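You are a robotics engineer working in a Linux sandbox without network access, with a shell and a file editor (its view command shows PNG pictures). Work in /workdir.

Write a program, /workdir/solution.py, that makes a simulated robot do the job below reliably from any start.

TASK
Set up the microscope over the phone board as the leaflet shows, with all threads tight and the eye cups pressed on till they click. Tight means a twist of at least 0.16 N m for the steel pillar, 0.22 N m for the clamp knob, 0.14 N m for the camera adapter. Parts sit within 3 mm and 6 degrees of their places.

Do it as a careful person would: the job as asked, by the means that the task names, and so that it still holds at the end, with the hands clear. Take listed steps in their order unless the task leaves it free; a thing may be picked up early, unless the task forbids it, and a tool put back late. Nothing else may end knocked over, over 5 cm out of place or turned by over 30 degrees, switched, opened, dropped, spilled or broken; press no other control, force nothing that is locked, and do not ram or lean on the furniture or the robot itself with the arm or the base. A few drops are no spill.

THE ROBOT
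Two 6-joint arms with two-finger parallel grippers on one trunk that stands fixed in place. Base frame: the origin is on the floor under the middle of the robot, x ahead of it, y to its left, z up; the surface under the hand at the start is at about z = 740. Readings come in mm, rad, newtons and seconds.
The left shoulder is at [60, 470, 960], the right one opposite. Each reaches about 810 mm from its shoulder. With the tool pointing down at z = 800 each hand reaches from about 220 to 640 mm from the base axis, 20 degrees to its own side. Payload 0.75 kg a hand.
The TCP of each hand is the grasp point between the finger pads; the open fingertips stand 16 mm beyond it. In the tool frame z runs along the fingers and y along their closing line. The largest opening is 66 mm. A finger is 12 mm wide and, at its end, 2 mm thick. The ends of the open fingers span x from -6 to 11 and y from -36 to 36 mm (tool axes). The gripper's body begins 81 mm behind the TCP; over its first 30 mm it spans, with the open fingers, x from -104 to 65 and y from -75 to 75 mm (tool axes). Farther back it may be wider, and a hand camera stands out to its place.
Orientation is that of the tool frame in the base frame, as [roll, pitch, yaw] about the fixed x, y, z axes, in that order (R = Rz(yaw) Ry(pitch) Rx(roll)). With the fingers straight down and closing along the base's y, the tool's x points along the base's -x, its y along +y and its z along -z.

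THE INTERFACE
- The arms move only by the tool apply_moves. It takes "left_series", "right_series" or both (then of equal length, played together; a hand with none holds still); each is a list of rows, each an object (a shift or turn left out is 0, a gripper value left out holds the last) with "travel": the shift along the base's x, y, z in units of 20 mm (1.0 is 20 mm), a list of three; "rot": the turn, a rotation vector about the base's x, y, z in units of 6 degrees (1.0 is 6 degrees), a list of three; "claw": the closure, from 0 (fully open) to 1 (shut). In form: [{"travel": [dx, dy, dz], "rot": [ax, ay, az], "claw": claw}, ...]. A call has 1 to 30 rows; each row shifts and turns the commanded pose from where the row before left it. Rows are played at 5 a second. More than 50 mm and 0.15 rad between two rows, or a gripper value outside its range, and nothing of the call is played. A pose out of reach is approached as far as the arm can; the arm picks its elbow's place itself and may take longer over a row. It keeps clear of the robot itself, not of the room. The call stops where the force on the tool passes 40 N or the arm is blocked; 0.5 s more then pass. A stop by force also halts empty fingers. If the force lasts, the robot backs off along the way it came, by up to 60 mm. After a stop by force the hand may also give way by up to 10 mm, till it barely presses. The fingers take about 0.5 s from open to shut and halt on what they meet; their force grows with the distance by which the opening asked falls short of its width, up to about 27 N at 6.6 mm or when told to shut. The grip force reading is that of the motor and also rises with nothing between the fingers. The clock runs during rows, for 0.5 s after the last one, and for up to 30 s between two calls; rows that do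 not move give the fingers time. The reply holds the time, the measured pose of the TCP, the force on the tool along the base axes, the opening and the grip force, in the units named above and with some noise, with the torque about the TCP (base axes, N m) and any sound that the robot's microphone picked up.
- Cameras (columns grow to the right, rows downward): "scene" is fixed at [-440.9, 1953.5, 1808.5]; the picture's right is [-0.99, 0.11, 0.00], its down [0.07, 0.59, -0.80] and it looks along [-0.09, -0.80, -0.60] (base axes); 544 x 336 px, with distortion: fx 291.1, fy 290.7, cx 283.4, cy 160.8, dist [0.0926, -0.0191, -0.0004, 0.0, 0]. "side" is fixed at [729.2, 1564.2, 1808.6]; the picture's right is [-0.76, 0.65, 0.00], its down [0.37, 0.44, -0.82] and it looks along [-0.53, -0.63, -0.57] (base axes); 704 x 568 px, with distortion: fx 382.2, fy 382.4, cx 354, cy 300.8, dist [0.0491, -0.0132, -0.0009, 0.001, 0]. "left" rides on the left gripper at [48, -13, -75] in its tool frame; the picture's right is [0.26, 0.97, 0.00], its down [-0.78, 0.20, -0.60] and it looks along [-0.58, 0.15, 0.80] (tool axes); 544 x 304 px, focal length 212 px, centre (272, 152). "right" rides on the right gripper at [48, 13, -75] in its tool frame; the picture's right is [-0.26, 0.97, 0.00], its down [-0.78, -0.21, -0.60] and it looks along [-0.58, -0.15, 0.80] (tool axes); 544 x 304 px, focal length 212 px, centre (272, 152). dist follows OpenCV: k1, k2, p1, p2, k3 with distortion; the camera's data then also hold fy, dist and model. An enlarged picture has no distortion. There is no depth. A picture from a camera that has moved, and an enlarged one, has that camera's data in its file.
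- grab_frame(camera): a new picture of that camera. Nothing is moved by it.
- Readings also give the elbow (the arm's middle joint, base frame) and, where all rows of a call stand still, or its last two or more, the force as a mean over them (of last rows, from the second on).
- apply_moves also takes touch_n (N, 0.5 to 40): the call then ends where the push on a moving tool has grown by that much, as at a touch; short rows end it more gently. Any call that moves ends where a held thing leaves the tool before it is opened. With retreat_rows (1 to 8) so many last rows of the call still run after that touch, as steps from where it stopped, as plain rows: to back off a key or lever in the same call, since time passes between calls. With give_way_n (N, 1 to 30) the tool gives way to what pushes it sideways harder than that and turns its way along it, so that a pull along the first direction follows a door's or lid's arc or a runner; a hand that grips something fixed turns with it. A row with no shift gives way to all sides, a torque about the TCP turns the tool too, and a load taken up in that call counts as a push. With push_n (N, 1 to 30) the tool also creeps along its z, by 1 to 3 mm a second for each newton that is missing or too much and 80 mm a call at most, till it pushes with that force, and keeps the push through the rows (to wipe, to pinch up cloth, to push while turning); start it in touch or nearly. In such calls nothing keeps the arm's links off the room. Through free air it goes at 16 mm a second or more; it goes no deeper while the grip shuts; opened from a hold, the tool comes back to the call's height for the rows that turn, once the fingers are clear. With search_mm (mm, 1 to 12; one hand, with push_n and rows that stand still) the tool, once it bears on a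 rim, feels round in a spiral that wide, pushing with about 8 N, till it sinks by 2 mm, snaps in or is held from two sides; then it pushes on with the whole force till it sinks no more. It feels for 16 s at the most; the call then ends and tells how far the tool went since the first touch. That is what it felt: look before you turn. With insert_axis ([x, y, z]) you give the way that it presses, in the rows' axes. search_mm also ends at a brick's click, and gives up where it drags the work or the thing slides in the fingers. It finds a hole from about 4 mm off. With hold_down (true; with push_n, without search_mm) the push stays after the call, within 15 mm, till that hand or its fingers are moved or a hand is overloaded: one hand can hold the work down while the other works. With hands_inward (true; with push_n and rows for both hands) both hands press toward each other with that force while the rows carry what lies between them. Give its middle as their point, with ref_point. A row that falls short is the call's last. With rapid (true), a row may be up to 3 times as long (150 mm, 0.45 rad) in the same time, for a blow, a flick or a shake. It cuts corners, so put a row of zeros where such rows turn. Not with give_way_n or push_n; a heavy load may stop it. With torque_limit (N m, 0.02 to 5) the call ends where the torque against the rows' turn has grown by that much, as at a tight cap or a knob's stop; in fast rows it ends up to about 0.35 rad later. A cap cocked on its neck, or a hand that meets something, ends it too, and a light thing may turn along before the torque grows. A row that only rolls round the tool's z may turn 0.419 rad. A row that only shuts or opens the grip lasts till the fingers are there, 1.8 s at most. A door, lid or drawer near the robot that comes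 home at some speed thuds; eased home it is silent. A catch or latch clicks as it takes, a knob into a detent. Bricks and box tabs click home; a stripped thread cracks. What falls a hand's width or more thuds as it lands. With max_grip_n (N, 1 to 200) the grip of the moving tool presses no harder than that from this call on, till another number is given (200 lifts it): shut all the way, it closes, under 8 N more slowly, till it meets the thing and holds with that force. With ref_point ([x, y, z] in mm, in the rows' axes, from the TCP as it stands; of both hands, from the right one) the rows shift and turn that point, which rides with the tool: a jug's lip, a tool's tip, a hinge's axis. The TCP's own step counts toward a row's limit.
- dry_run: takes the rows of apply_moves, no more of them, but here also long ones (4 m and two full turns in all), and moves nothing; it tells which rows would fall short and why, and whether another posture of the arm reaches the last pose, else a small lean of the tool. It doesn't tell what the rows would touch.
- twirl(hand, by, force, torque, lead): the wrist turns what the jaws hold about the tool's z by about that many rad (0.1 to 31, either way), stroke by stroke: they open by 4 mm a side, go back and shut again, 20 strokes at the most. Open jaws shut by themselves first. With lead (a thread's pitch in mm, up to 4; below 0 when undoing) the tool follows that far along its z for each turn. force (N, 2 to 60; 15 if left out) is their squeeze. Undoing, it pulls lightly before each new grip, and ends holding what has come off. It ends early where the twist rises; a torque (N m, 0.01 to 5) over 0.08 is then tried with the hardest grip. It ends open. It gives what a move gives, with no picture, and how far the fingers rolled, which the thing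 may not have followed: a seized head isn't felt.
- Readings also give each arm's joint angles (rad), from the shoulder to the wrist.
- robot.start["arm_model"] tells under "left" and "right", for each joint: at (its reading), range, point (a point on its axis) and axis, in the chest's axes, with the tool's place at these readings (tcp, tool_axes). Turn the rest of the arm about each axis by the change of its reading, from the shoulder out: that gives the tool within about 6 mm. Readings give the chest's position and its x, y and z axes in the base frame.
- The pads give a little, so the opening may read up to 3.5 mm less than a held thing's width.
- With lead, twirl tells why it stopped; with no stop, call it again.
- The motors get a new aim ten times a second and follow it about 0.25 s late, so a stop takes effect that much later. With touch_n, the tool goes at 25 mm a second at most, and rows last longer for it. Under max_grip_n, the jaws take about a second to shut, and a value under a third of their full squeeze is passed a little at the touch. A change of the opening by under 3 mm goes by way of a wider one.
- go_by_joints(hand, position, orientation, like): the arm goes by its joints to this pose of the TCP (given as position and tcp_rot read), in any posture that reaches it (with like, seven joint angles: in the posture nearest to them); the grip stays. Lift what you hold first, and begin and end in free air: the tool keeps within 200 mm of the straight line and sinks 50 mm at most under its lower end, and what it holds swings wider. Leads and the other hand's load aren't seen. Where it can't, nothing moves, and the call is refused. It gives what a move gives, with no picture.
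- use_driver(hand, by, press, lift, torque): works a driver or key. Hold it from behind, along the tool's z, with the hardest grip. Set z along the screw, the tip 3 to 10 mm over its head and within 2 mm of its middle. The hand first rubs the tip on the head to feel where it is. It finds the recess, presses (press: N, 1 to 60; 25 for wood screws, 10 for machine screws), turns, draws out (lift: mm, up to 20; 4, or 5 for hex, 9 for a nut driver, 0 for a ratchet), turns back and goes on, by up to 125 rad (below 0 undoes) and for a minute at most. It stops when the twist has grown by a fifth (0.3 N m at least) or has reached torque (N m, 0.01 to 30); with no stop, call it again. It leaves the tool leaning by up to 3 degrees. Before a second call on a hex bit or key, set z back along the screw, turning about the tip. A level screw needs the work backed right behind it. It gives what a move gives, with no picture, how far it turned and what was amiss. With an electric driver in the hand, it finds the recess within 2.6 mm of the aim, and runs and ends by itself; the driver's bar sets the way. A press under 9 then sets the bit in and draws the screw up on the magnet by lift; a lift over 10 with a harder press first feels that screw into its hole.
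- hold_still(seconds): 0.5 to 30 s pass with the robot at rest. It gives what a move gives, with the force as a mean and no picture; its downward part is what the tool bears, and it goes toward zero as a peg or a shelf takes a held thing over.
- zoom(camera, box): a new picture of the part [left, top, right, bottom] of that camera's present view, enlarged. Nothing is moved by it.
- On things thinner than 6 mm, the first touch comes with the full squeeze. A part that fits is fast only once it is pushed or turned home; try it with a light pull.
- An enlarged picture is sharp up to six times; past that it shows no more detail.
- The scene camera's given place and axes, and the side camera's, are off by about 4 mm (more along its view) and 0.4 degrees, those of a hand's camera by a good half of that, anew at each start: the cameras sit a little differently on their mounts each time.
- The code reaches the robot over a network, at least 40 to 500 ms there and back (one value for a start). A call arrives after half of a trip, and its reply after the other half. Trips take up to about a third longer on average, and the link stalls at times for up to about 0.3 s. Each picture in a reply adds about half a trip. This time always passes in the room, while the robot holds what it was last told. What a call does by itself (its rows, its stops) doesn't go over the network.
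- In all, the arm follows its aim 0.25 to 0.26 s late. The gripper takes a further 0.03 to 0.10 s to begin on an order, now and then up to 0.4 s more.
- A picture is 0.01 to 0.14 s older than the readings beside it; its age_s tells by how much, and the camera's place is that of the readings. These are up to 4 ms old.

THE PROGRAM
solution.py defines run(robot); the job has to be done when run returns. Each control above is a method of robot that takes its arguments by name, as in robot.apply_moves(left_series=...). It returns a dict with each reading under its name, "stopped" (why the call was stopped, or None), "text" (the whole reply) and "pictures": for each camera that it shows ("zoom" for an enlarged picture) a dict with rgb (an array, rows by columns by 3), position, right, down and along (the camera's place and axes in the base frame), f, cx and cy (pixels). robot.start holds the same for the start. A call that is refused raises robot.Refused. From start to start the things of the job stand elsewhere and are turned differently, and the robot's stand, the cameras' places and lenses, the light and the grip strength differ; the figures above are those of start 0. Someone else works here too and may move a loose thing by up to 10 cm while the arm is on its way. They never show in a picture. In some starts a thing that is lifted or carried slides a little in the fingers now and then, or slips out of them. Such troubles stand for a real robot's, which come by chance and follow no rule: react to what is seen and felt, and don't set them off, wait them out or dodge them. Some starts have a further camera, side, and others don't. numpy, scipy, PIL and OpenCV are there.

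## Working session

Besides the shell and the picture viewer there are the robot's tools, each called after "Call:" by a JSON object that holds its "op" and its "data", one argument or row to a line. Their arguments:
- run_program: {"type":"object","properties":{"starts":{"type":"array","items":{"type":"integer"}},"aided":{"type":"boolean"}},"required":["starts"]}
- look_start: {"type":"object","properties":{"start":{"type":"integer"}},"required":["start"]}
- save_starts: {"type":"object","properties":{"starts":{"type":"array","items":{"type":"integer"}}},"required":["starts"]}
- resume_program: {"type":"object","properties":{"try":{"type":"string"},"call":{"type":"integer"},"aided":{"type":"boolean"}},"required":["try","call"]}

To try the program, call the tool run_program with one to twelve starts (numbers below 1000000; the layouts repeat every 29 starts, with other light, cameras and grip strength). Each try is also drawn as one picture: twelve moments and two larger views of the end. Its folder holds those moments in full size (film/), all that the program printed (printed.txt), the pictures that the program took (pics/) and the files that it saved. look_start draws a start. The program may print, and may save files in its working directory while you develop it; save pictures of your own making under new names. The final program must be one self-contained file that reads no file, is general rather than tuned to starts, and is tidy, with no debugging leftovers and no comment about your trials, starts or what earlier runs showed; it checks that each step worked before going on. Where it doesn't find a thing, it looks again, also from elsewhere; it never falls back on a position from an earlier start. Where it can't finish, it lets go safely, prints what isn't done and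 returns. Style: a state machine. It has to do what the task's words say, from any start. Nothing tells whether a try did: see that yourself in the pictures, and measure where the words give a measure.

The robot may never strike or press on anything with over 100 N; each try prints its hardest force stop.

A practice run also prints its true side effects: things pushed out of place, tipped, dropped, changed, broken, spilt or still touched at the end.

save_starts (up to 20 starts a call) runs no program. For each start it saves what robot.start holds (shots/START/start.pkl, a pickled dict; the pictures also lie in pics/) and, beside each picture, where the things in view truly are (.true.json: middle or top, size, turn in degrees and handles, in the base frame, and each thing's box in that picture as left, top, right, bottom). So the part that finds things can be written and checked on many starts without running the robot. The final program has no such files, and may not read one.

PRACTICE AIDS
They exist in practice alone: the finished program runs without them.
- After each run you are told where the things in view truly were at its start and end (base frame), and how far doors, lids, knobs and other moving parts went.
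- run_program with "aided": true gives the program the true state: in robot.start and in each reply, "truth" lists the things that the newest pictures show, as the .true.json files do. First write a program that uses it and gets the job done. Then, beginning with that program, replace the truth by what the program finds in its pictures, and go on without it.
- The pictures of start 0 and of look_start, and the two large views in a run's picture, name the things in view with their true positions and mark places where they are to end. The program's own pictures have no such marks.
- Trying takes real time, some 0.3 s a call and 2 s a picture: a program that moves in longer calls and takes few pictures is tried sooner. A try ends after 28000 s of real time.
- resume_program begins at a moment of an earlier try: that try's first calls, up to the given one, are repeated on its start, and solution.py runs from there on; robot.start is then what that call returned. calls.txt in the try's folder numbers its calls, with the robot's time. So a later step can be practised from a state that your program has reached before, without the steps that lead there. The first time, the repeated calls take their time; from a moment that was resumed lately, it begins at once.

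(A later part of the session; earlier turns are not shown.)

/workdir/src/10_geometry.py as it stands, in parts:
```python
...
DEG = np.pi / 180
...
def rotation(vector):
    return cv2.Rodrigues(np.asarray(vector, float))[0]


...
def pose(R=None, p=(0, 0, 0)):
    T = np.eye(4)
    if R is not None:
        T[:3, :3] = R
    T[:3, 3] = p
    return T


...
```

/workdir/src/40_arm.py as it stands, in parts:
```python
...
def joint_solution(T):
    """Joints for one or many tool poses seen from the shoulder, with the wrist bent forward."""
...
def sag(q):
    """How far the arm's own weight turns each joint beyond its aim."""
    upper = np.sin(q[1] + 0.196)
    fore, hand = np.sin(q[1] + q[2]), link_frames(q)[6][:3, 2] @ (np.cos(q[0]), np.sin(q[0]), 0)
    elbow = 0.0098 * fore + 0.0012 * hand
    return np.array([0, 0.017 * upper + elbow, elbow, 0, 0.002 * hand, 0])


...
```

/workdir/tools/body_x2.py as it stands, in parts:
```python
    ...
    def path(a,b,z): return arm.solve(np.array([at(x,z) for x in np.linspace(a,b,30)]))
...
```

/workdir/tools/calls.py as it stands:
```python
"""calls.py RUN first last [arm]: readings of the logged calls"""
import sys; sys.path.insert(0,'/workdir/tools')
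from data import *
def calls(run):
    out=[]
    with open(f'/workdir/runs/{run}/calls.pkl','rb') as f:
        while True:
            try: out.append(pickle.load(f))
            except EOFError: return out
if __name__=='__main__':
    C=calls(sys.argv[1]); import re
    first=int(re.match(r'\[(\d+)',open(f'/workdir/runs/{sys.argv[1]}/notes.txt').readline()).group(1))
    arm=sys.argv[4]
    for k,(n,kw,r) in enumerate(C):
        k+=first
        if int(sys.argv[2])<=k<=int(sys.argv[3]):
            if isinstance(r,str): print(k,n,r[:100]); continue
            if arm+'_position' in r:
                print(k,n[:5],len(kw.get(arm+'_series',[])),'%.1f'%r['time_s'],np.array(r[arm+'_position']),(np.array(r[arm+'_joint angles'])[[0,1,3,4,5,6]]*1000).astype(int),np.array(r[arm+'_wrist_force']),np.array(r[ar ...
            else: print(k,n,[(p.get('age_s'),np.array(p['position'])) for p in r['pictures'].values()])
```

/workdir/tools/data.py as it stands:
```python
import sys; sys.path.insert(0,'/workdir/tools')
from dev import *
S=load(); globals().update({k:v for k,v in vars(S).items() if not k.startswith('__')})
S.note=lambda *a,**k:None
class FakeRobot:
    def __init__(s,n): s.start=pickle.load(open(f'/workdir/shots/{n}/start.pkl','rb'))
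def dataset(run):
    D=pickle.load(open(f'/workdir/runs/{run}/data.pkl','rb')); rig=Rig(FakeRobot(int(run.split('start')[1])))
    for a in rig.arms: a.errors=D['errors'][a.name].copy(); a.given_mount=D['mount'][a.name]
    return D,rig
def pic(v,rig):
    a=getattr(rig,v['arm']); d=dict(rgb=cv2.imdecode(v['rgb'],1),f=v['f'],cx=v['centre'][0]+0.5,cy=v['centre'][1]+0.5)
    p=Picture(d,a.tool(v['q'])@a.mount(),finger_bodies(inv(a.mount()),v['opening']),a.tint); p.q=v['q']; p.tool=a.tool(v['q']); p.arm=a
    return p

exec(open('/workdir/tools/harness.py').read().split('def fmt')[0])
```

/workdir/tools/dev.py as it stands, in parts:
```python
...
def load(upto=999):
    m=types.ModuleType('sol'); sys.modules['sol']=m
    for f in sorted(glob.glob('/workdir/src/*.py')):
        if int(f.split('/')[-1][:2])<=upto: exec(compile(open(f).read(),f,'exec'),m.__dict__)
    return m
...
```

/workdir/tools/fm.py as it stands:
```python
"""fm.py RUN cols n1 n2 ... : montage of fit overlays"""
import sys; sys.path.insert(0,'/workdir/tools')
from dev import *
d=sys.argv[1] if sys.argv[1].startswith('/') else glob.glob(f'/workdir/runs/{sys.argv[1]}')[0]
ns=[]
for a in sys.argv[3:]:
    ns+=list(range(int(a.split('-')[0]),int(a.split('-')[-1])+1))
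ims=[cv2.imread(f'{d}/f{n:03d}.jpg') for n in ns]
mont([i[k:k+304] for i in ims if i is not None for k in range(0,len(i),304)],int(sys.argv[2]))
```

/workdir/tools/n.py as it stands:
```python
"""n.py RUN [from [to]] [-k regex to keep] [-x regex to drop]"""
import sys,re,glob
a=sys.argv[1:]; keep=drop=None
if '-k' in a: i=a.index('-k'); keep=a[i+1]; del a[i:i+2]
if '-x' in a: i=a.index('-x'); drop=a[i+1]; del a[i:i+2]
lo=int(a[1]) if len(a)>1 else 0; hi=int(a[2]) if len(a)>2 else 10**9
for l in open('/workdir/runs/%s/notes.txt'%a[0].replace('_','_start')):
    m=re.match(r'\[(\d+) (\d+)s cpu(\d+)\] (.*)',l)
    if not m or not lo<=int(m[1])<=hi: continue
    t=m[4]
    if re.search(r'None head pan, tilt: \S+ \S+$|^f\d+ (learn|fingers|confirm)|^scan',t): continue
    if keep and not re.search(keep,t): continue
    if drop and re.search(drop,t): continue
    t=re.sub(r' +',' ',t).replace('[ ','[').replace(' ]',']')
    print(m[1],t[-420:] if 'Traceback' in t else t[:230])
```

```bash
cd /workdir; python3 tools/n.py 028_9 80 -x 'height|close|piece|stand steel pillar.*of 1[0-9][0-9]|STATE (take|hover|put|sink|release|check)' | cut -c1-200;  python3 tools/n.py 028_9 -k 'piece' | tail -22
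```

```text
84 lifted lag [-0.51 1.41 0.45 -1.53 8.91 6.5] [0.2 -1.3 -7.8]
85 f062 hand steel pillar 0.88 [-1.83 -0.13 0.66 -0.22 0.46 0.] open 27.20
85 sights [0 0 0]
88 f063 hand steel pillar 0.84 [-0.25 -0.02 0.23 0.04 -0.33 0.] open 27.20
93 f064 table steel pillar 0.77 [0.12 0.05 0.2 -0.24 0.05 0.]
93 STATE plan steel pillar
93 plan steel pillar right tilt 33 hold 0 total 1.25 pick 0.02 put 1.00 stop 0 [541.36 -115.64 758.]
97 f065 table steel pillar 0.69 [0.81 0.16 -0.68 -0.11 0.02 0.]
106 lifted lag [-0.07 3.47 6.18 -2.44 -6.1 -5.9] [0.1 -0.2 -7.]
107 f066 hand steel pillar 0.85 [0.03 -0.43 0.14 -0.17 -0.11 0.] open 27.60
107 sights [100.36 99.4 94.14]
109 f067 hand steel pillar 0.82 [0.03 -0.14 -0.15 -0.09 0.09 0.] open 27.60
109 f068 stand base 0.84 of 97 arm [-0.78 0.43 0.57 0.08 0.18 0.02] play [-0.02 0.02 0.02 0.03 0.05 0.]
115 peck 0 [0. 0.] [1.13 -0.49 17.69] [0.47 0.05 7.82] [-8.3 -2.4 -4.3] 27.60
115 STATE screw steel pillar
115 sweep -145.00 10.00
229 TRUTH [([542.0, -117.0, 845.0], -62.0, 0, [758.0, 931.0])] [([329.0, 74.0, 760.0], 161.0, 0, [740.0, 780.0])] [([438.0, -308.0, 804.0], -5.0, 0, [740.0, 868.0])]
231 f079 find stand 0.90 [1.06 -0.18 0.95 0.2 -0.07 -0.19]
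231 STATE plan steel pillar
231 plan red collar left tilt 0 hold 2 total 10.29 pick 1.35 put 1.41 stop 1 [280. -46. 740.]
235 f080 table red collar 0.96 [-0.92 0.24 0.35 -0.01 0.02 0.]
240 lifted lag [0.18 1.88 -1.83 1.35 -0.27 -0.34] [2.6 -2.1 -1.8]
241 f081 hand red collar 0.95 [-0.72 0.15 0.72 0.06 0.13 0.] open 33.60
241 sights [0 0 0]
243 f082 hand red collar 0.93 [0.07 0.01 -0.02 -0.01 0.02 0.] open 33.60
250 f083 table red collar 0.93 [-0.03 0.09 -0.2 0.09 -0.14 0.]
250 STATE plan red collar
250 plan red collar right tilt 25 hold 4 total 2.12 pick 1.66 put 0.34 stop 0 [540.97 -116.92 853.3]
254 f084 table red collar 0.96 [-0.78 -0.99 -0.09 0. 0.05 -0.]
262 lifted lag [-0.14 -2.9 -5.73 -2.18 4.32 0.67] [-0.1 1.2 -3.2]
263 f085 hand red collar 0.93 [-0.14 -0.2 1.03 -0.24 -0.05 0.] open 33.40
263 sights [0. 36.84 37.54]
265 f086 hand red collar 0.93 [-0.16 -0.01 -0.06 0. 0.12 -0.] open 33.40
265 f087 stand steel pillar 0.68 of 38 arm [-0.02 0.46 0.32 0.05 -0.01 0.02] play [-0. 0.02 0.02 0. -0. 0.]
269 peck 0 [0. 0.] [0.25 0.04 65.21] [0.28 0.1 58.01] [3.2 1.5 1.4] 33.40
270 sink 58.01 [-0.45 0.05 40.9] [1. -0.2 1.7] 33.40
271 sink 40.90 [-0.06 0.18 24.5] [0.1 -0.7 0.9] 33.40
272 sink 24.50 [-0.2 -0.02 6.79] [-0.8 -1.4 3.3] 33.40
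273 sink 6.79 [0.28 -0.05 0.48] [-2.3 -2.8 6.4] 33.40
276 f088 stand red collar 0.84 of 82 arm [-0.51 -0.17 0.92 0.05 0.26 -0.07] play [0.7 0.42 -0.79 0.12 -0.17 -0.]
276 TRUTH [([543.0, -116.0, 866.0], 138.0, 0, [853.0, 878.0])] [([329.0, 74.0, 760.0], 161.0, 0, [740.0, 780.0])] [([438.0, -308.0, 804.0], -5.0, 0, [740.0, 868.0])]
276 STATE plan red collar
276 plan focus arm right tilt 0 hold 36 total 6.50 pick 0.33 put 0.28 stop 40 [516.47 -582.29 740.]
278 f089 table focus arm 0.85 [1.08 -0.69 0.18 0.23 -0.04 -0.4]
285 lifted lag [0.18 -7.68 -6.11 -0.63 0.38 0.41] [0.4 -0.4 -4.9]
286 f090 hand focus arm 0.84 [0.2 0.22 0.64 0.77 -1.27 0.83] open 34.60
286 sights [0 0 0]
289 f091 hand focus arm 0.84 [0.03 0.07 0.07 0.11 -0.01 0.17] open 34.60
295 f092 table focus arm 0.52 [2.22 0.71 0.6 0.25 0.51 0.9]
295 STATE plan focus arm
295 plan focus arm right tilt 22 hold 20 total 0.75 pick 0.20 put 0.46 stop 0 [540.77 -116.87 878.3]
298 f093 table focus arm 0.66 [-3.35 -0.62 -0.19 -0.19 0.99 -0.39]
307 lifted lag [1.15 -11.34 11.38 0.79 1.53 -4.94] [5.6 -0.4 -5.8]
308 f094 hand focus arm 0.87 [-0.98 -0.27 -0.67 0.08 2.46 1.85] open 34.80
308 sights [0. 0. 0.]
310 f095 hand focus arm 0.85 [5.01 1.18 0.24 3.19 -13.79 -1.98] open 34.30
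310 f096 stand steel pillar 0.00 of 0 arm [-0. 0. -0. 0. 0. 0.] play [0. 0. 0. 0. 0. -0.]
316 peck 0 [0. 0.] [0.15 -0.05 38.4] [-0.13 0.44 37.87] [-0.4 0.3 -2.8] 34.30
322 peck 1 [-0.41 0.37] [1.3 1.66 39.76] [1.7 1.36 40.09] [8.2 6.3 3.1] 34.30
324 f097 hand focus arm 0.86 [0.14 -0.06 0.01 -0.1 -0.22 -0.04] open 34.30
324 f098 stand steel pillar 0.00 of 0 arm [-0. 0. -0. 0. 0. 0.] play [0. 0. 0. 0. 0. -0.]
330 peck 2 [0.07 -0.77] [1.67 1.34 44.21] [0.42 0.13 35.53] [6.6 5. -0.3] 34.30
336 peck 3 [0.58 0.76] [1.07 0.82 39.37] [1.29 0.74 39.24] [5.5 4.2 1.4] 34.30
342 peck 4 [-1.08 -0.19] [-0.51 -0.05 42.46] [-0. 0.4 30.48] [3.3 1.7 -1.8] 34.30
343 sink 30.48 [0.52 0.39 12.67] [4.9 3.1 -0.2] 34.30
344 sink 12.67 [0.59 0.21 0.86] [-2.1 -2.5 0.5] 34.30
347 f099 stand focus arm 0.83 of 102 arm [-0.27 -0.23 -0.12 0.13 -0. -0.02] play [-0.09 0.7 0.95 0.41 -0.34 -0.03]
347 TRUTH [([490.0, -116.0, 898.0], -91.0, 1, [877.0, 919.0])] [([490.0, -116.0, 898.0], -91.0, 1, [877.0, 919.0])] [([438.0, -308.0, 804.0], -5.0, 0, [740.0, 868.0])]
347 STATE plan focus arm
347 plan brass washer right tilt 22 hold 5 total 5.09 pick 2.98 put 1.34 stop 0 [540.58 -117.15 918.3]
350 f100 table brass washer 0.92 [-1.2 0. 0.45 -0.06 0.15 0.]
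359 lifted lag [-0.17 -0.73 -4.26 -2.36 4.69 4.06] [2. 5.7 -1.9]
360 f101 hand brass washer 0.91 [3.6 0.09 0.65 0.01 0.83 0.] open 29.60
360 sights [12.2 0.83 6.33]
363 f102 hand brass washer 0.87 [0.35 -0.07 -0.45 0.1 -0.18 -0.] open 29.60
363 f103 stand steel pillar 0.47 of 27 arm [0.09 -0.44 -0.42 0.03 -0.25 -0.07] play [-0.03 0.14 -0.01 -0.1 -0.02 0.]
368 peck 0 [0. 0.] [-0.35 0.35 14.2] [0.64 1.01 9.1] [4.1 2.1 1.5] 29.60
369 sink 9.10 [1.25 0.72 1.32] [-0.1 0.4 4.3] 29.60
370 sink 1.32 [1.32 0.6 1.22] [-0.2 -0.9 4.5] 29.60
373 f104 stand brass washer 0.84 of 66 arm [0.26 0.23 0.42 0.16 0.11 0.11] play [0.5 1.25 0.25 -0.19 -0.94 0.]
373 TRUTH [([543.0, -116.0, 921.0], 53.0, 1, [918.0, 924.0])] [([490.0, -116.0, 898.0], -91.0, 1, [877.0, 919.0])] [([438.0, -308.0, 804.0], -5.0, 0, [740.0, 868.0])]
373 STATE plan brass washer
373 plan clamp knob left tilt 0 hold 2 total 9.35 pick 0.52 put 0.56 stop 7 [268. 104. 740.]
377 f105 table clamp knob 0.88 [0.71 0.36 0.08 -0.07 -0.07 -0.]
383 lifted lag [0.62 -1.43 -1.02 -3.24 -1.16 3.32] [2. -0.5 -2.8]
384 f106 hand clamp knob 0.79 [0.17 0.08 1.02 0.59 -0.21 0.] open 38.20
384 sights [0 0 0]
387 f107 hand clamp knob 0.74 [-0.15 0.08 0.11 -0.01 0.17 -0.] open 38.20
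392 f108 table clamp knob 0.78 [-0.28 -0.1 0.26 -0.01 -0.04 -0.]
392 STATE plan clamp knob
392 plan clamp knob right tilt 45 hold 6 total 2.85 pick 0.64 put 1.80 stop 0 [540.25 -117.49 923.3]
396 f109 table clamp knob 0.86 [-0.67 -1.09 -1.15 0.15 0.09 0.]
405 lifted lag [0.1 -7.04 4.46 7.04 -4.15 -3.44] [3.1 5.6 -3.6]
406 f110 hand clamp knob 0.83 [0.5 0. 0.59 0.76 -0.5 -0.] open 38.00
406 sights [10. 5.79 0.6]
408 f111 hand clamp knob 0.74 [0.17 -0.04 -0.03 0.01 -0.14 -0.] open 38.00
408 f112 stand steel pillar 0.57 of 16 arm [1.13 0.9 0.82 -0.28 -0.2 0.9] play [-0.04 -0.16 -0.14 0.12 -0.03 0.]
414 peck 0 [0. 0.] [0.39 -0.26 7.48] [0.14 -0.04 7.51] [2. -0.3 4.3] 38.00
418 peck 1 [-0.41 0.37] [-0.27 0.4 9.18] [-0.07 -0.49 7.82] [6.1 2.2 3.8] 38.00
420 f113 hand clamp knob 0.72 [-0.4 0.15 0.28 0.37 -0.74 -0.] open 38.00
420 f114 stand steel pillar 0.67 of 11 arm [0.79 -1.49 1.06 -0.37 -0.12 -0.22] play [-0.03 -0.01 -0. 0.01 -0.02 -0.]
425 REPLY apply_moves stopped in row 1 (right hand): the force on the tool passed its limit at 40 N (the readings are from after the stop); the commanded pose is now the measured one stops so far: 1, 
425 ^^^^^^^^^ File "solution.py", line 1097, in settle self.follow([self.goal]) ~~~~~~~~~~~^^^^^^^^^^^^^ File "solution.py", line 1074, in follow raise Blocked(f"the {self.name} arm was stopped: {repl
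178  piece 859 at -83 twist 0.05 rise -0.04 [0.74 -0.54 -0.24] 27.40
179  piece 890 at -114 twist 0.09 rise -0.01 [0.86 -1.04 -0.26] 27.40
180  piece 921 at -145 twist 0.14 rise 0.02 [0.86 -1.12 -0.31] 27.40
187  piece 952 at -21 twist 0.11 rise 0.01 [0.21 -0.43 -0.3] 27.40
188  piece 983 at -52 twist 0.10 rise 0.02 [0.67 -0.28 -0.39] 27.40
189  piece 1014 at -83 twist 0.07 rise -0.02 [0.61 -0.5 -0.11] 27.40
190  piece 1045 at -114 twist 0.13 rise 0.03 [0.47 -0.87 -0.24] 27.40
191  piece 1076 at -145 twist 0.14 rise 0.03 [0.62 -0.89 -0.29] 27.40
199  piece 1107 at -21 twist 0.12 rise 0.02 [0.4 -0.15 -0.4] 27.10
200  piece 1138 at -52 twist 0.06 rise -0.03 [0.72 -0.26 -0.4] 27.10
201  piece 1169 at -83 twist 0.06 rise -0.03 [0.67 -0.41 -0.01] 27.10
202  piece 1200 at -114 twist 0.08 rise -0.02 [0.83 -0.74 -0.03] 27.10
203  piece 1231 at -145 twist 0.12 rise 0.00 [0.39 -1.15 -0.18] 27.10
210  piece 1262 at -21 twist 0.14 rise 0.04 [0.44 -0.09 -0.11] 27.00
211  piece 1293 at -52 twist 0.13 rise 0.05 [0.98 -0.17 -0.1] 27.00
212  piece 1324 at -83 twist 0.09 rise 0.01 [0.73 -0.49 0.15] 27.00
213  piece 1355 at -114 twist 0.11 rise 0.02 [0.52 -0.96 0.08] 27.00
214  piece 1386 at -145 twist 0.10 rise -0.02 [0.79 -1.23 -0.18] 26.90
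223  piece 1417 at -21 twist 0.15 rise 0.04 [0.89 0.22 -0.11] 27.10
224  piece 1448 at -52 twist 0.45 rise 0.37 [1.78 1.22 -0.39] 27.10
225  piece 1458 at -62 twist 0.21 rise 0.14 [1.87 0.57 -0.73] 27.00
226  piece 1468 at -73 twist 0.48 rise 0.39 [1.2 -0.11 -1.12] 27.30
```

```bash
cd /workdir; python3 tools/n.py 028_13 70 -x 'found|height|close|piece|stand steel pillar.*of 1[0-9][0-9]|STATE (take|hover|put|sink|release|check)' | cut -c1-200;  python3 tools/n.py 028_13 -k 'piece' | tail -12
```

```text
74 blocks [(array([-200., -831., 0.]), array([1200., -628., 1600.])), (array([190., -628., 740.]), array([250., -262., 785.])), (array([190., -226., 740.]), array([250., 518., 785.])), (array([586., 4
74 STATE clear None
74 plan microscope head right tilt 22 hold 90 total 5.57 pick 0.08 put 0.05 stop 39 [501.78 -215.99 740.] aside for red collar
76 f039 table microscope head 0.74 [2.83 0.84 0.53 -0.35 -0.07 0.06]
84 lifted lag [-0.95 -9.83 -1.53 3.73 -3.21 -0.51] [0.5 0.5 -7.4]
85 f040 hand microscope head 0.76 [-0.4 0.8 0.16 0.14 0.1 0.26] open 25.20
85 sights [0 0 0]
87 f041 hand microscope head 0.77 [-0.06 -0.08 -0. -0.07 0.02 0.04] open 25.20
92 f042 table microscope head 0.74 [0.08 -0.44 -0.54 -0.42 -0.06 -0.06]
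92 STATE plan microscope head
92 STATE clear microscope head
92 plan red collar right tilt 45 hold 6 total 15.04 pick 5.36 put 1.87 stop 3 [466. -568. 740.] aside for red collar
94 f043 table red collar 0.93 [-0.01 2.06 1.24 0.09 -0.01 -0.]
103 lifted lag [-0.28 -4.43 -0.55 -6.68 4.83 3.34] [7.9 5.6 -3.3]
104 f044 hand red collar 0.91 [-0.97 -0.16 0.28 -0.24 -0.08 0.] open 33.20
104 sights [0 0 0]
106 f045 hand red collar 0.87 [-0.13 0.03 -0.12 -0.1 -0.06 0.] open 33.20
111 f046 table red collar 0.95 [0.92 -0.01 -0.21 0.01 0.32 -0.]
111 STATE plan red collar
111 STATE clear red collar
111 STATE plan red collar
111 plan steel pillar right tilt 45 hold 2 total 5.00 pick 0.27 put 4.32 stop 0 [595.65 -62.92 758.]
114 f047 table steel pillar 0.80 [0.43 -0.52 -1.26 -0.18 -0.16 0.]
120 lifted lag [-2.03 7.21 -9.72 1.26 13.94 -3.21] [0.5 1.2 -7.1]
121 f048 hand steel pillar 0.84 [-0.57 0.58 -0.15 0.55 0.22 -0.] open 27.60
121 sights [5.29 11.97 30.03]
123 f049 hand steel pillar 0.81 [-0.18 -0.04 -0.57 -0.02 -0.02 0.] open 27.60
123 f050 stand base 0.79 of 25 arm [-0.13 1.29 0.89 0.2 0. 0.06] play [-0. 0.06 0.04 0.03 -0.02 0.]
130 peck 0 [0. 0.] [0.12 -0.3 18.16] [1.01 -0.95 11.91] [-0.9 -1.6 -1.6] 27.60
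136 peck 1 [-0.41 0.37] [-0.23 -0.34 17.04] [-0.13 -0.97 10.28] [-2.9 -1.4 -2.1] 27.60
136 STATE screw steel pillar
136 sweep -85.00 10.00
292 TRUTH [([590.0, -71.0, 845.0], 131.0, 0, [758.0, 931.0])] [([556.0, 264.0, 760.0], 122.0, 0, [740.0, 780.0])] [([492.0, -227.0, 804.0], -30.0, 0, [740.0, 868.0])]
294 f067 find stand 0.92 [-1.12 -1.76 -0.24 -0.13 -0.15 -1.85]
294 STATE plan steel pillar
294 plan red collar right tilt 35 hold 5 total 2.09 pick 1.25 put 0.58 stop 0 [593.1 -68.79 853.3]
296 f068 table red collar 0.93 [-0.78 -0.29 0.03 -0.12 0.1 0.]
305 lifted lag [-0.13 -0.58 8. -1.35 -1.71 -2.96] [3.7 0.4 -3.1]
306 f069 hand red collar 0.91 [-0.7 -0.32 0.6 -0.3 -0.04 0.] open 33.80
306 sights [0. 32.01 33.85]
308 f070 hand red collar 0.86 [-0.05 -0.09 -0.12 0. 0.09 0.] open 33.60
308 f071 stand steel pillar 0.67 of 53 arm [-0.39 1.38 0.16 0.05 0.04 0.11] play [0.02 0.09 0.02 -0.04 0.01 -0.]
315 peck 0 [0. 0.] [-0.34 0.48 64.9] [1.27 -0.38 62.53] [1.8 1.3 3.6] 33.60
320 peck 1 [-0.41 0.37] [-0.47 0.56 65.27] [1.17 -0.08 62.94] [-2.3 -1.7 2.] 33.60
322 f072 hand red collar 0.87 [-0.1 0.02 0.01 -0.02 0.08 -0.] open 33.60
322 f073 stand steel pillar 0.82 of 43 arm [0.07 0.99 0.09 0.02 -0.02 -0.] play [0. 0.07 0.01 -0.05 -0.01 -0.]
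327 peck 2 [0.07 -0.77] [-0.04 -0.89 65.77] [1.24 -0.23 63.52] [-2.8 -1.9 1.6] 33.60
333 peck 3 [0.58 0.76] [1. 0.63 68.] [3.5 -0.42 64.63] [4.9 4.2 4.6] 33.60
339 peck 4 [-1.08 -0.19] [-2.05 0.31 64.87] [-0.02 -0.2 61.21] [2.9 2.5 1.8] 33.60
341 f074 hand red collar 0.87 [0.01 -0.06 0.01 -0.09 0.01 0.] open 33.60
341 f075 stand steel pillar 0.83 of 45 arm [0.25 0.13 0.21 -0.01 -0.03 0.] play [0.01 0.01 0.01 -0.02 -0. 0.]
347 peck 5 [1.04 -0.66] [0.73 -1.14 64.77] [3.46 -1.43 64.53] [4. 3. 3.3] 33.60
351 peck 6 [-0.35 1.3] [-0.31 1.02 64.9] [0.97 -0.17 62.28] [1.6 0.8 4.2] 33.60
356 peck 7 [-0.67 -1.29] [-0.69 -0.96 64.9] [0.42 -0.69 62.5] [-0.6 0.4 -0.3] 33.60
358 f076 hand red collar 0.89 [-0.03 0.01 -0.01 -0.03 0.08 0.] open 33.60
358 f077 stand steel pillar 0.84 of 45 arm [0.31 0.13 0.14 -0.01 -0.03 0.] play [0.02 0.01 0.01 -0.01 0. 0.]
364 peck 8 [1.46 0.53] [1.85 0.65 65.45] [3.65 -0.06 64.49] [2. 1.6 2.8] 33.60
370 peck 9 [-1.53 0.63] [-1.8 0.4 66.6] [-1.02 0.05 60.04] [-1.2 -0.8 -2.3] 33.30
376 peck 10 [0.74 -1.58] [1.84 -1.95 66.98] [2.98 -2.24 64.6] [4.5 3.4 4.9] 33.30
378 f078 hand red collar 0.88 [-0.01 -0.02 0.02 -0.04 0.04 0.] open 33.30
378 f079 stand steel pillar 0.79 of 48 arm [0.15 0.03 0.16 0. -0. 0.] play [0.01 0. 0.01 0. 0.01 0.]
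384 peck 11 [0.55 1.74] [2.26 2.04 67.37] [3.51 1.4 64.53] [3.2 1.8 4.8] 33.30
390 peck 12 [-1.65 -0.96] [-2.24 -1.31 65.96] [-0.92 -0.34 60.59] [1.1 1.6 -0.3] 33.30
395 peck 13 [1.94 -0.42] [1.67 -0.33 66.28] [3.75 -1.18 64.21] [4.3 3.6 5.8] 33.30
397 f080 hand red collar 0.88 [0.01 0.03 -0.02 -0.01 0.05 -0.] open 33.30
397 f081 stand steel pillar 0.77 of 51 arm [-0.18 0.06 0.1 -0.01 0.01 0.] play [-0.01 0.01 0.01 -0.01 -0.01 -0.]
400 peck 14 [-1.18 1.68] [-0.94 1.73 65.61] [0.33 0.66 63.24] [-0.3 -1. 0.] 33.30
406 peck 15 [-0.27 -2.11] [-0.39 -1.92 65.45] [2.23 -2.82 64.61] [3.7 3.1 3.3] 33.30
406 ^^^^^^^^^^^^^^^ File "solution.py", line 2439, in main job.advance() ~~~~~~~~~~~^^ File "solution.py", line 2134, in advance self.state = getattr(self, self.state)() ~~~~~~~~~~~~~~~~~~~~~~~~~^^ Fi
260  piece 1195 at -53 twist 0.10 rise -0.01 [0.97 -1.77 -0.61] 27.40
261  piece 1226 at -85 twist 0.11 rise -0.00 [1.46 -2.11 -0.79] 27.40
268  piece 1258 at -21 twist 0.09 rise 0.00 [0.84 -0.65 -0.66] 27.60
269  piece 1290 at -53 twist 0.11 rise 0.01 [1.24 -1.47 -0.48] 27.60
270  piece 1322 at -85 twist 0.12 rise 0.01 [1.77 -2. -0.84] 27.60
277  piece 1354 at -22 twist 0.07 rise -0.01 [0.72 -0.72 -0.64] 27.40
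278  piece 1385 at -53 twist 0.10 rise -0.01 [1.08 -1.53 -0.37] 27.40
279  piece 1417 at -85 twist 0.12 rise 0.00 [1.6 -2. -1.04] 27.40
286  piece 1449 at -21 twist 0.11 rise 0.03 [1.31 0.76 -0.97] 27.50
287  piece 1481 at -53 twist 0.34 rise 0.24 [4.51 -2.75 -0.36] 24.70
288  piece 1492 at -64 twist 0.23 rise 0.13 [5.54 -4.14 -0.4] 24.30
289  piece 1503 at -74 twist 0.44 rise 0.32 [5.62 -5.37 -0.97] 24.30
```

```bash
cd /workdir; python3 tools/calls.py 028_start9 408 425 right | cut -c1-220; python3 tools/fm.py 028_start9 3 94 95 96 103 104 112 113 114 99
```

```text
408 zoom [(0.107, array([ 553.3, -215. ,  992.2]))]
409 apply 4 741.8 [ 546.2 -124.   961.4] [  382   815   822   785  1415 -1536] [-3.3 -1.6 -0.3] [ 0.01  0.12 -0.02] 38.0 32.9 
410 apply 1 742.6 [ 545.1 -122.9  958. ] [  386   815   831   784  1408 -1543] [ 9.9  3.3 -0.8] [0.02 0.15 0.04] 38.0 33.5 
411 apply 1 743.5 [ 545.1 -123.1  958.1] [  386   815   831   784  1408 -1543] [ 2.2  2.5 -6. ] [ 0.14  0.06 -0.05] 38.0 32.7 
412 apply 1 744.3 [ 544.9 -123.4  958.6] [  384   815   831   785  1410 -1545] [ 3.2  1.2 -2.4] [-0.04 -0.03 -0.04] 38.0 32.7 
413 apply 1 745.2 [ 545.4 -122.6  958. ] [  384   815   836   791  1403 -1546] [6.7 2.5 0.6] [-0.11  0.07  0.02] 38.0 33.0 
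414 apply 6 747.0 [ 545.3 -123.1  958. ] [  382   812   845   798  1400 -1555] [ 2.  -0.3  4.3] [-0.15  0.08  0.01] 38.0 32.7 
415 apply 2 748.1 [ 544.7 -123.8  962.2] [  382   810   833   794  1415 -1550] [-1.8 -0.8 -2.3] [ 0.03 -0.08  0.01] 38.0 32.6 
416 apply 1 748.9 [ 545.1 -123.1  959.9] [  384   810   838   791  1405 -1552] [6.2 2.1 1.9] [-0.05  0.03  0.03] 38.0 33.1 
417 apply 1 749.8 [ 544.9 -123.4  959.7] [  384   810   838   789  1407 -1552] [ 4.   2.1 -1.2] [-0.04 -0.02  0.03] 38.0 33.1 
418 apply 6 751.6 [ 545.8 -123.3  958.3] [  380   806   853   801  1393 -1557] [6.1 2.2 3.8] [-0.04 -0.01 -0.02] 38.0 32.8 
419 apply 2 752.6 [ 545.2 -123.7  963.3] [  382   813   819   789  1422 -1536] [-5.6 -2.4 -1.5] [-0.01 -0.01  0.02] 38.0 33.0 
420 zoom [(0.126, array([ 554.3, -210.6,  982.3]))]
421 apply 1 754.0 [ 546.6 -123.6  960.4] [  386   813   822   773  1410 -1525] [ 7.9  3.1 -0.1] [0.06 0.   0.06] 38.0 33.5 
422 apply 1 754.8 [ 545.6 -123.   961.6] [  387   810   824   771  1410 -1525] [ 1.2  0.2 -1. ] [ 0.05 -0.04 -0.07] 38.0 32.6 
423 apply 1 755.7 [ 545.4 -122.4  959.5] [  389   810   831   771  1403 -1532] [4.8 0.3 0.3] [0.02 0.04 0.06] 38.0 32.9 
424 apply 1 756.5 [ 547.5 -121.2  962.6] [  389   810   824   775  1398 -1531] [1.3 0.4 0.8] [-0.05  0.05 -0.01] 38.0 32.6 
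425 apply 1 757.8 [ 545.4 -122.5  959.8] [  389   810   831   773  1401 -1529] [-2.4  0.5 -0.4] [-0.08 -0.04 -0.04] 38.0 33.2 stopped in row 1 (right hand): the force on the tool passed its limit at 40 N (the readings ar
```

View /tmp/m.png

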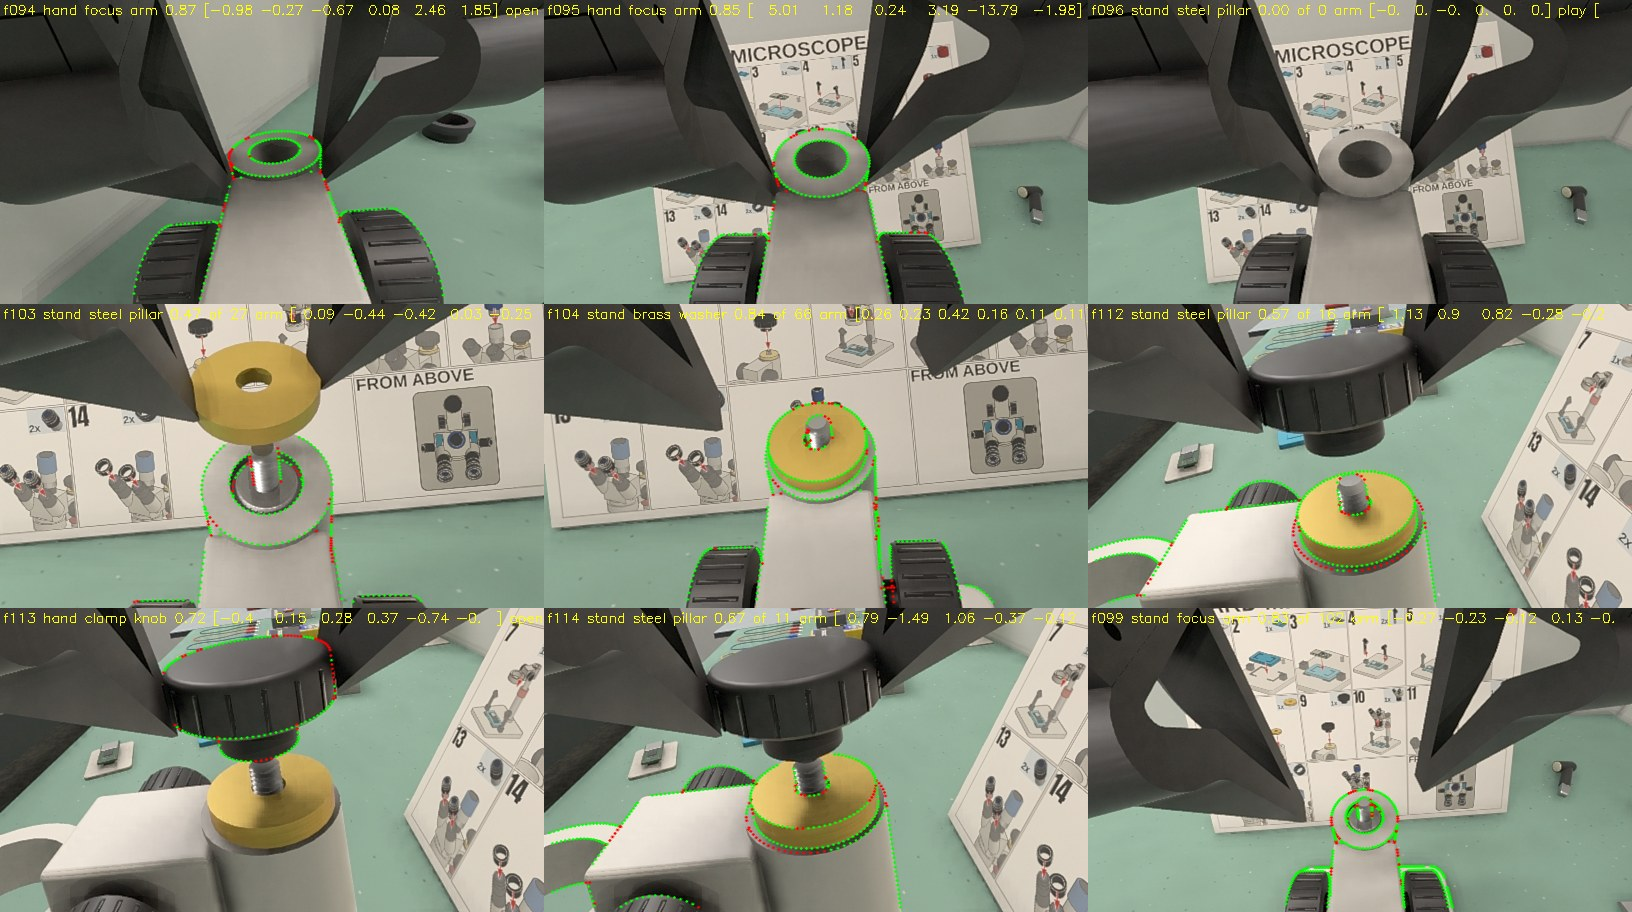

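```bash
cd /workdir; cat tools/aim.py; cat > tools/joints.py <<'E'
import sys; sys.path.insert(0,'/workdir/tools')
from data import *
def calls(run):
    out=[]
    with open(f'/workdir/runs/{run}/calls.pkl','rb') as f:
        while True:
            try: out.append(pickle.load(f))
            except EOFError: return out
def series(run,name):
    sh=np.array([60,470*(1 if name=='left' else -1),960.]); cmd=None; out=[]; q=None
    for k,(tool,kw,r) in enumerate(calls(run)):
        if not isinstance(r,dict) or name+'_position' not in r: continue
        T=pose(Rotation.from_euler('xyz',r[name+'_tcp_rot']).as_matrix(),np.array(r[name+'_position'])-sh); q1=joint_solution(T)
        if tool=='go_by_joints' and kw['hand']==name: cmd=pose(Rotation.from_euler('xyz',kw['orientation']).as_matrix(),np.array(kw['position'])-sh)
        elif tool=='apply_moves' and name+'_series' in kw and cmd is not None:
            aims=[joint_solution(cmd)]
            for row in kw[name+'_series']:
                cmd=pose(rotation(np.array(row['rot'])*6*DEG)@cmd[:3,:3],cmd[:3,3]+20*np.array(row['travel'])); aims.append(joint_solution(cmd))
            if r['stopped']: cmd=None
            else: out.append(dict(k=k,q0=q,q=q1,aims=np.array(aims),open=r[name+'_grip_width'],grip=r[name+'_grip_force'],t=r['time_s']))
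        q=q1
    return out
if __name__=='__main__':
  for run in sys.argv[1:]:
    for name in ('right','left'):
        S_=[s for s in series(run,name) if s['grip']<10 and s['q'][2]>0.6 and s['q'][4]>0.4]
        print(run,name,len(S_))
        for j in range(6):
            e=np.array([(s['q']-s['aims'][-1]-sag(s['q']))[j] for s in S_])*1000; d=np.array([(s['q']-s['q0'])[j] for s in S_])*1000
            n=np.array([len(s['aims'])-1 for s in S_])
            t=''
            for lab,m in (('big',abs(d)>40),('mid',(abs(d)>8)&(abs(d)<=40)),('small',(abs(d)>2)&(abs(d)<=8))):
                for sg in (1,-1):
                    mm=m&(d*sg>0); t+=' %s%+d %5.1f±%3.1f(%2d)'%(lab,sg,e[mm].mean(),e[mm].std(),mm.sum()) if mm.sum()>1 else ' '*21
            print('  j%d'%(j+1),t)
E
python3 tools/joints.py 028_start9 028_start13 028_start16 028_start14
```

```text
"""aim.py RUN CALL STATEFILE: commanded joints of both arms after that call"""
import sys; sys.path.insert(0,'/workdir/tools')
from calls import *
import re
exec(open('/workdir/tools/harness.py').read().split('def save_survey')[0].split('class Logged')[0]); Logged=type('Logged',(),{})
exec('class Packer'+open('/workdir/tools/harness.py').read().split('class Packer')[1].split('def run(')[0])
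Dev.robot=Logged(); run,call=sys.argv[1],int(sys.argv[2]); job=restore(open(sys.argv[3],'rb').read()); first=Dev.count
for a in job.rig.arms:
    A=link_frames(a.aim)[6]
    for k,(n,kw,r) in enumerate(calls(run)):
        if k+first>call or isinstance(r,str): continue
        for row in kw.get(a.name+'_series',[]): A=pose(rotation(np.array(row.get('rot',(0,0,0)))*6*DEG)@A[:3,:3],A[:3,3]+20*np.array(row.get('travel',(0,0,0))))
        if r['stopped'] and a.name+'_series' in kw: a.read(r); A=link_frames(a.q)[6]
    a.aim=joint_solution(A); print(a.name,a.aim)
Dev.__module__='sol'; Dev.count=call; Dev.dir='/workdir/runs/'+run+'/'; checkpoint(job,'aim')
028_start9 right 114
  j1  big+1  -3.3±4.4(10) big-1   4.1±3.2(19) mid+1  -6.3±1.9( 9) mid-1   7.0±0.6( 2) small+1  -3.3±3.1( 5) small-1   5.0±0.7( 6)
  j2  big+1 -12.6±4.7(15) big-1  11.5±7.7(12) mid+1 -15.5±9.6(24)                      small+1  -9.6±9.2(24) small-1   1.5±8.1( 6)
  j3  big+1 -11.1±8.1(11) big-1  15.1±12.9(21) mid+1  -4.3±11.5( 9) mid-1   6.2±12.4(14) small+1   2.8±12.5(16) small-1   6.5±11.0(16)
  j4  big+1  -4.4±2.2(20) big-1   2.4±4.1( 9) mid+1  -1.5±5.3(10)                      small+1  -0.4±4.6(19) small-1  -3.1±4.6(19)
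  j5  big+1  -5.1±7.1(23) big-1   2.6±5.5(17) mid+1   1.4±7.7(15) mid-1  -6.2±6.1(10) small+1   0.3±4.8(20) small-1  -3.3±4.9(14)
  j6  big+1  -5.0±7.3( 8) big-1   3.0±4.5(21) mid+1  -2.4±10.2( 2) mid-1   2.1±6.0( 7) small+1  -1.6±6.0(21) small-1  -2.9±4.0(10)
028_start9 left 32
  j1  big+1  -6.6±4.9( 8) big-1   2.7±2.3( 8) mid+1  -4.3±0.1( 2)                                                               
  j2  big+1 -13.6±6.1(13) big-1   8.3±9.1(10) mid+1 -12.7±1.2( 2)                                                               
  j3  big+1  -8.4±3.6( 7) big-1   7.9±10.9(11) mid+1  -3.9±0.1( 2)                      small+1   0.1±5.8( 3) small-1  -5.3±3.1( 2)
  j4  big+1  -1.9±3.5( 9) big-1   4.8±4.1( 6)                                                                small-1  -0.4±1.4( 5)
  j5  big+1  -1.0±6.6(13) big-1   1.5±3.8(10)                      mid-1   1.8±0.8( 2) small+1   7.1±1.6( 2) small-1  -3.8±0.8( 3)
  j6  big+1  -6.4±6.0( 7) big-1  -0.7±5.0( 9) mid+1   1.2±0.2( 2)                      small+1   1.4±1.9( 3)                     
028_start13 right 119
  j1  big+1  -4.3±4.2( 7) big-1   3.3±2.4(23) mid+1  -6.7±1.7( 3) mid-1   6.0±2.7( 4) small+1   2.2±2.1(16) small-1   4.0±2.0( 4)
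  j2  big+1 -13.1±3.9(14) big-1   9.4±10.5( 8) mid+1  -7.1±10.2(20)                      small+1  -7.7±10.9(31) small-1   1.3±15.3( 8)
  j3  big+1 -11.6±5.3(10) big-1  10.3±8.1(11) mid+1  -1.3±13.8( 7) mid-1   0.1±14.4(36) small+1  -7.3±9.6(11) small-1  -1.6±9.4(16)
  j4  big+1  -1.8±3.9(25) big-1   6.8±2.7( 7) mid+1   5.4±4.0(13) mid-1   2.3±6.7( 8) small+1  -0.3±5.0(16) small-1  -5.2±6.7(17)
  j5  big+1  -0.7±3.9(11) big-1   3.6±5.2(10) mid+1   3.9±8.7(30) mid-1   3.3±5.4( 4) small+1   5.2±5.6(22) small-1   2.2±5.3(14)
  j6  big+1 -10.5±5.1(10) big-1   2.0±4.2(22) mid+1   0.3±6.2( 9) mid-1  -6.7±5.8(10) small+1   2.3±6.3(13) small-1  -2.4±6.4( 9)
028_start13 left 10
  j1  big+1  -5.7±2.9( 5) big-1   4.0±0.6( 4)                                                                                    
  j2  big+1 -11.8±1.6( 5) big-1  13.5±3.8( 4)                                                                                    
  j3  big+1  -8.7±4.2( 3) big-1   7.4±6.1( 6)                                                                                    
  j4  big+1  -6.5±1.0( 4) big-1   3.2±7.4( 5)                                                                                    
  j5  big+1  -4.6±1.0( 3) big-1   1.7±3.5( 4)                                                                                    
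  j6  big+1  -6.8±4.4( 5) big-1   6.3±4.0( 5)                                                                                    
028_start16 right 87
  j1  big+1  -4.2±1.5( 5) big-1   5.2±1.8(21) mid+1  -0.1±0.9( 2)                      small+1   4.0±0.5(12) small-1   3.7±1.9( 4)
  j2  big+1 -12.1±2.7( 7) big-1  -9.8±17.6(22) mid+1  -7.5±10.4( 9)                      small+1  -9.8±9.5(15) small-1  -0.7±8.1( 7)
  j3  big+1  11.7±18.0(20) big-1   8.0±4.2( 7) mid+1  10.1±11.7( 3) mid-1  10.6±8.4(12) small+1  11.2±11.0(10) small-1  10.5±11.4(15)
  j4  big+1  -5.5±3.8(18) big-1   3.6±5.4( 8) mid+1   4.0±5.1( 9)                      small+1  -2.7±4.1(18) small-1  -5.3±2.6( 7)
  j5  big+1  -0.0±3.3( 8) big-1  -5.3±8.0(18) mid+1   2.3±5.6(19) mid-1 -11.0±3.7( 5) small+1  -3.0±6.1(13) small-1  -8.8±6.0(14)
  j6  big+1  -3.8±4.8( 7) big-1   4.8±4.7(20) mid+1   2.6±5.3( 2) mid-1  -0.1±4.8( 4) small+1  -0.4±2.1( 7) small-1  -3.9±2.6( 9)
028_start16 left 21
  j1  big+1  -3.6±6.9( 3) big-1   4.0±2.0( 7) mid+1  -6.2±0.2( 3)                                                               
  j2  big+1 -14.3±2.2( 8) big-1   8.4±11.0( 5)                                                                                    
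  j3  big+1  -8.4±5.5( 7) big-1   8.9±3.3( 7)                                                                small-1  -5.2±2.0( 2)
  j4  big+1  -1.2±5.0( 7) big-1   3.1±4.7( 4)                      mid-1  -1.9±0.7( 2) small+1  -3.4±5.2( 2) small-1  -4.4±4.0( 2)
  j5  big+1  -0.5±3.5( 4) big-1   1.4±5.1( 6) mid+1   0.7±1.2( 2) mid-1   0.4±3.3( 4) small+1   1.3±8.7( 2) small-1   3.8±0.5( 2)
  j6  big+1  -6.1±4.7( 7) big-1   5.7±3.6( 6) mid+1   0.0±7.6( 2)                      small+1  -4.4±6.3( 3)                     
028_start14 right 11
  j1  big+1  -2.9±2.2( 4) big-1   5.9±0.7( 5)                      mid-1  -1.3±1.0( 2)                                          
  j2  big+1 -11.9±3.6( 5) big-1   8.3±2.5( 6)                                                                                    
  j3  big+1  -8.9±1.2( 5) big-1   8.2±4.3( 3) mid+1 -10.3±0.1( 2)                                                               
  j4  big+1  -7.9±5.0( 3) big-1   2.0±4.6( 7)                                                                                    
  j5  big+1  -1.5±1.1( 4) big-1   0.8±1.6( 5)                                                                                    
  j6  big+1  -3.8±4.0( 5) big-1   5.6±2.5( 5)                                                                                    
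028_start14 left 11
  j1  big+1  -5.2±2.1( 6) big-1   5.5±0.3( 3)                                                                                    
  j2  big+1 -12.3±3.3( 7) big-1  12.6±4.1( 4)                                                                                    
  j3  big+1  -5.9±5.8( 5) big-1   6.8±7.8( 5)                                                                                    
  j4  big+1 -10.5±2.2( 4) big-1   6.6±7.5( 5)                                                                                    
  j5  big+1  -3.8±3.3( 4) big-1   5.5±4.1( 5) mid+1  -2.9±2.0( 2)                                                               
  j6  big+1  -4.2±4.2( 5) big-1   3.3±6.0( 4)                                                                                    
```

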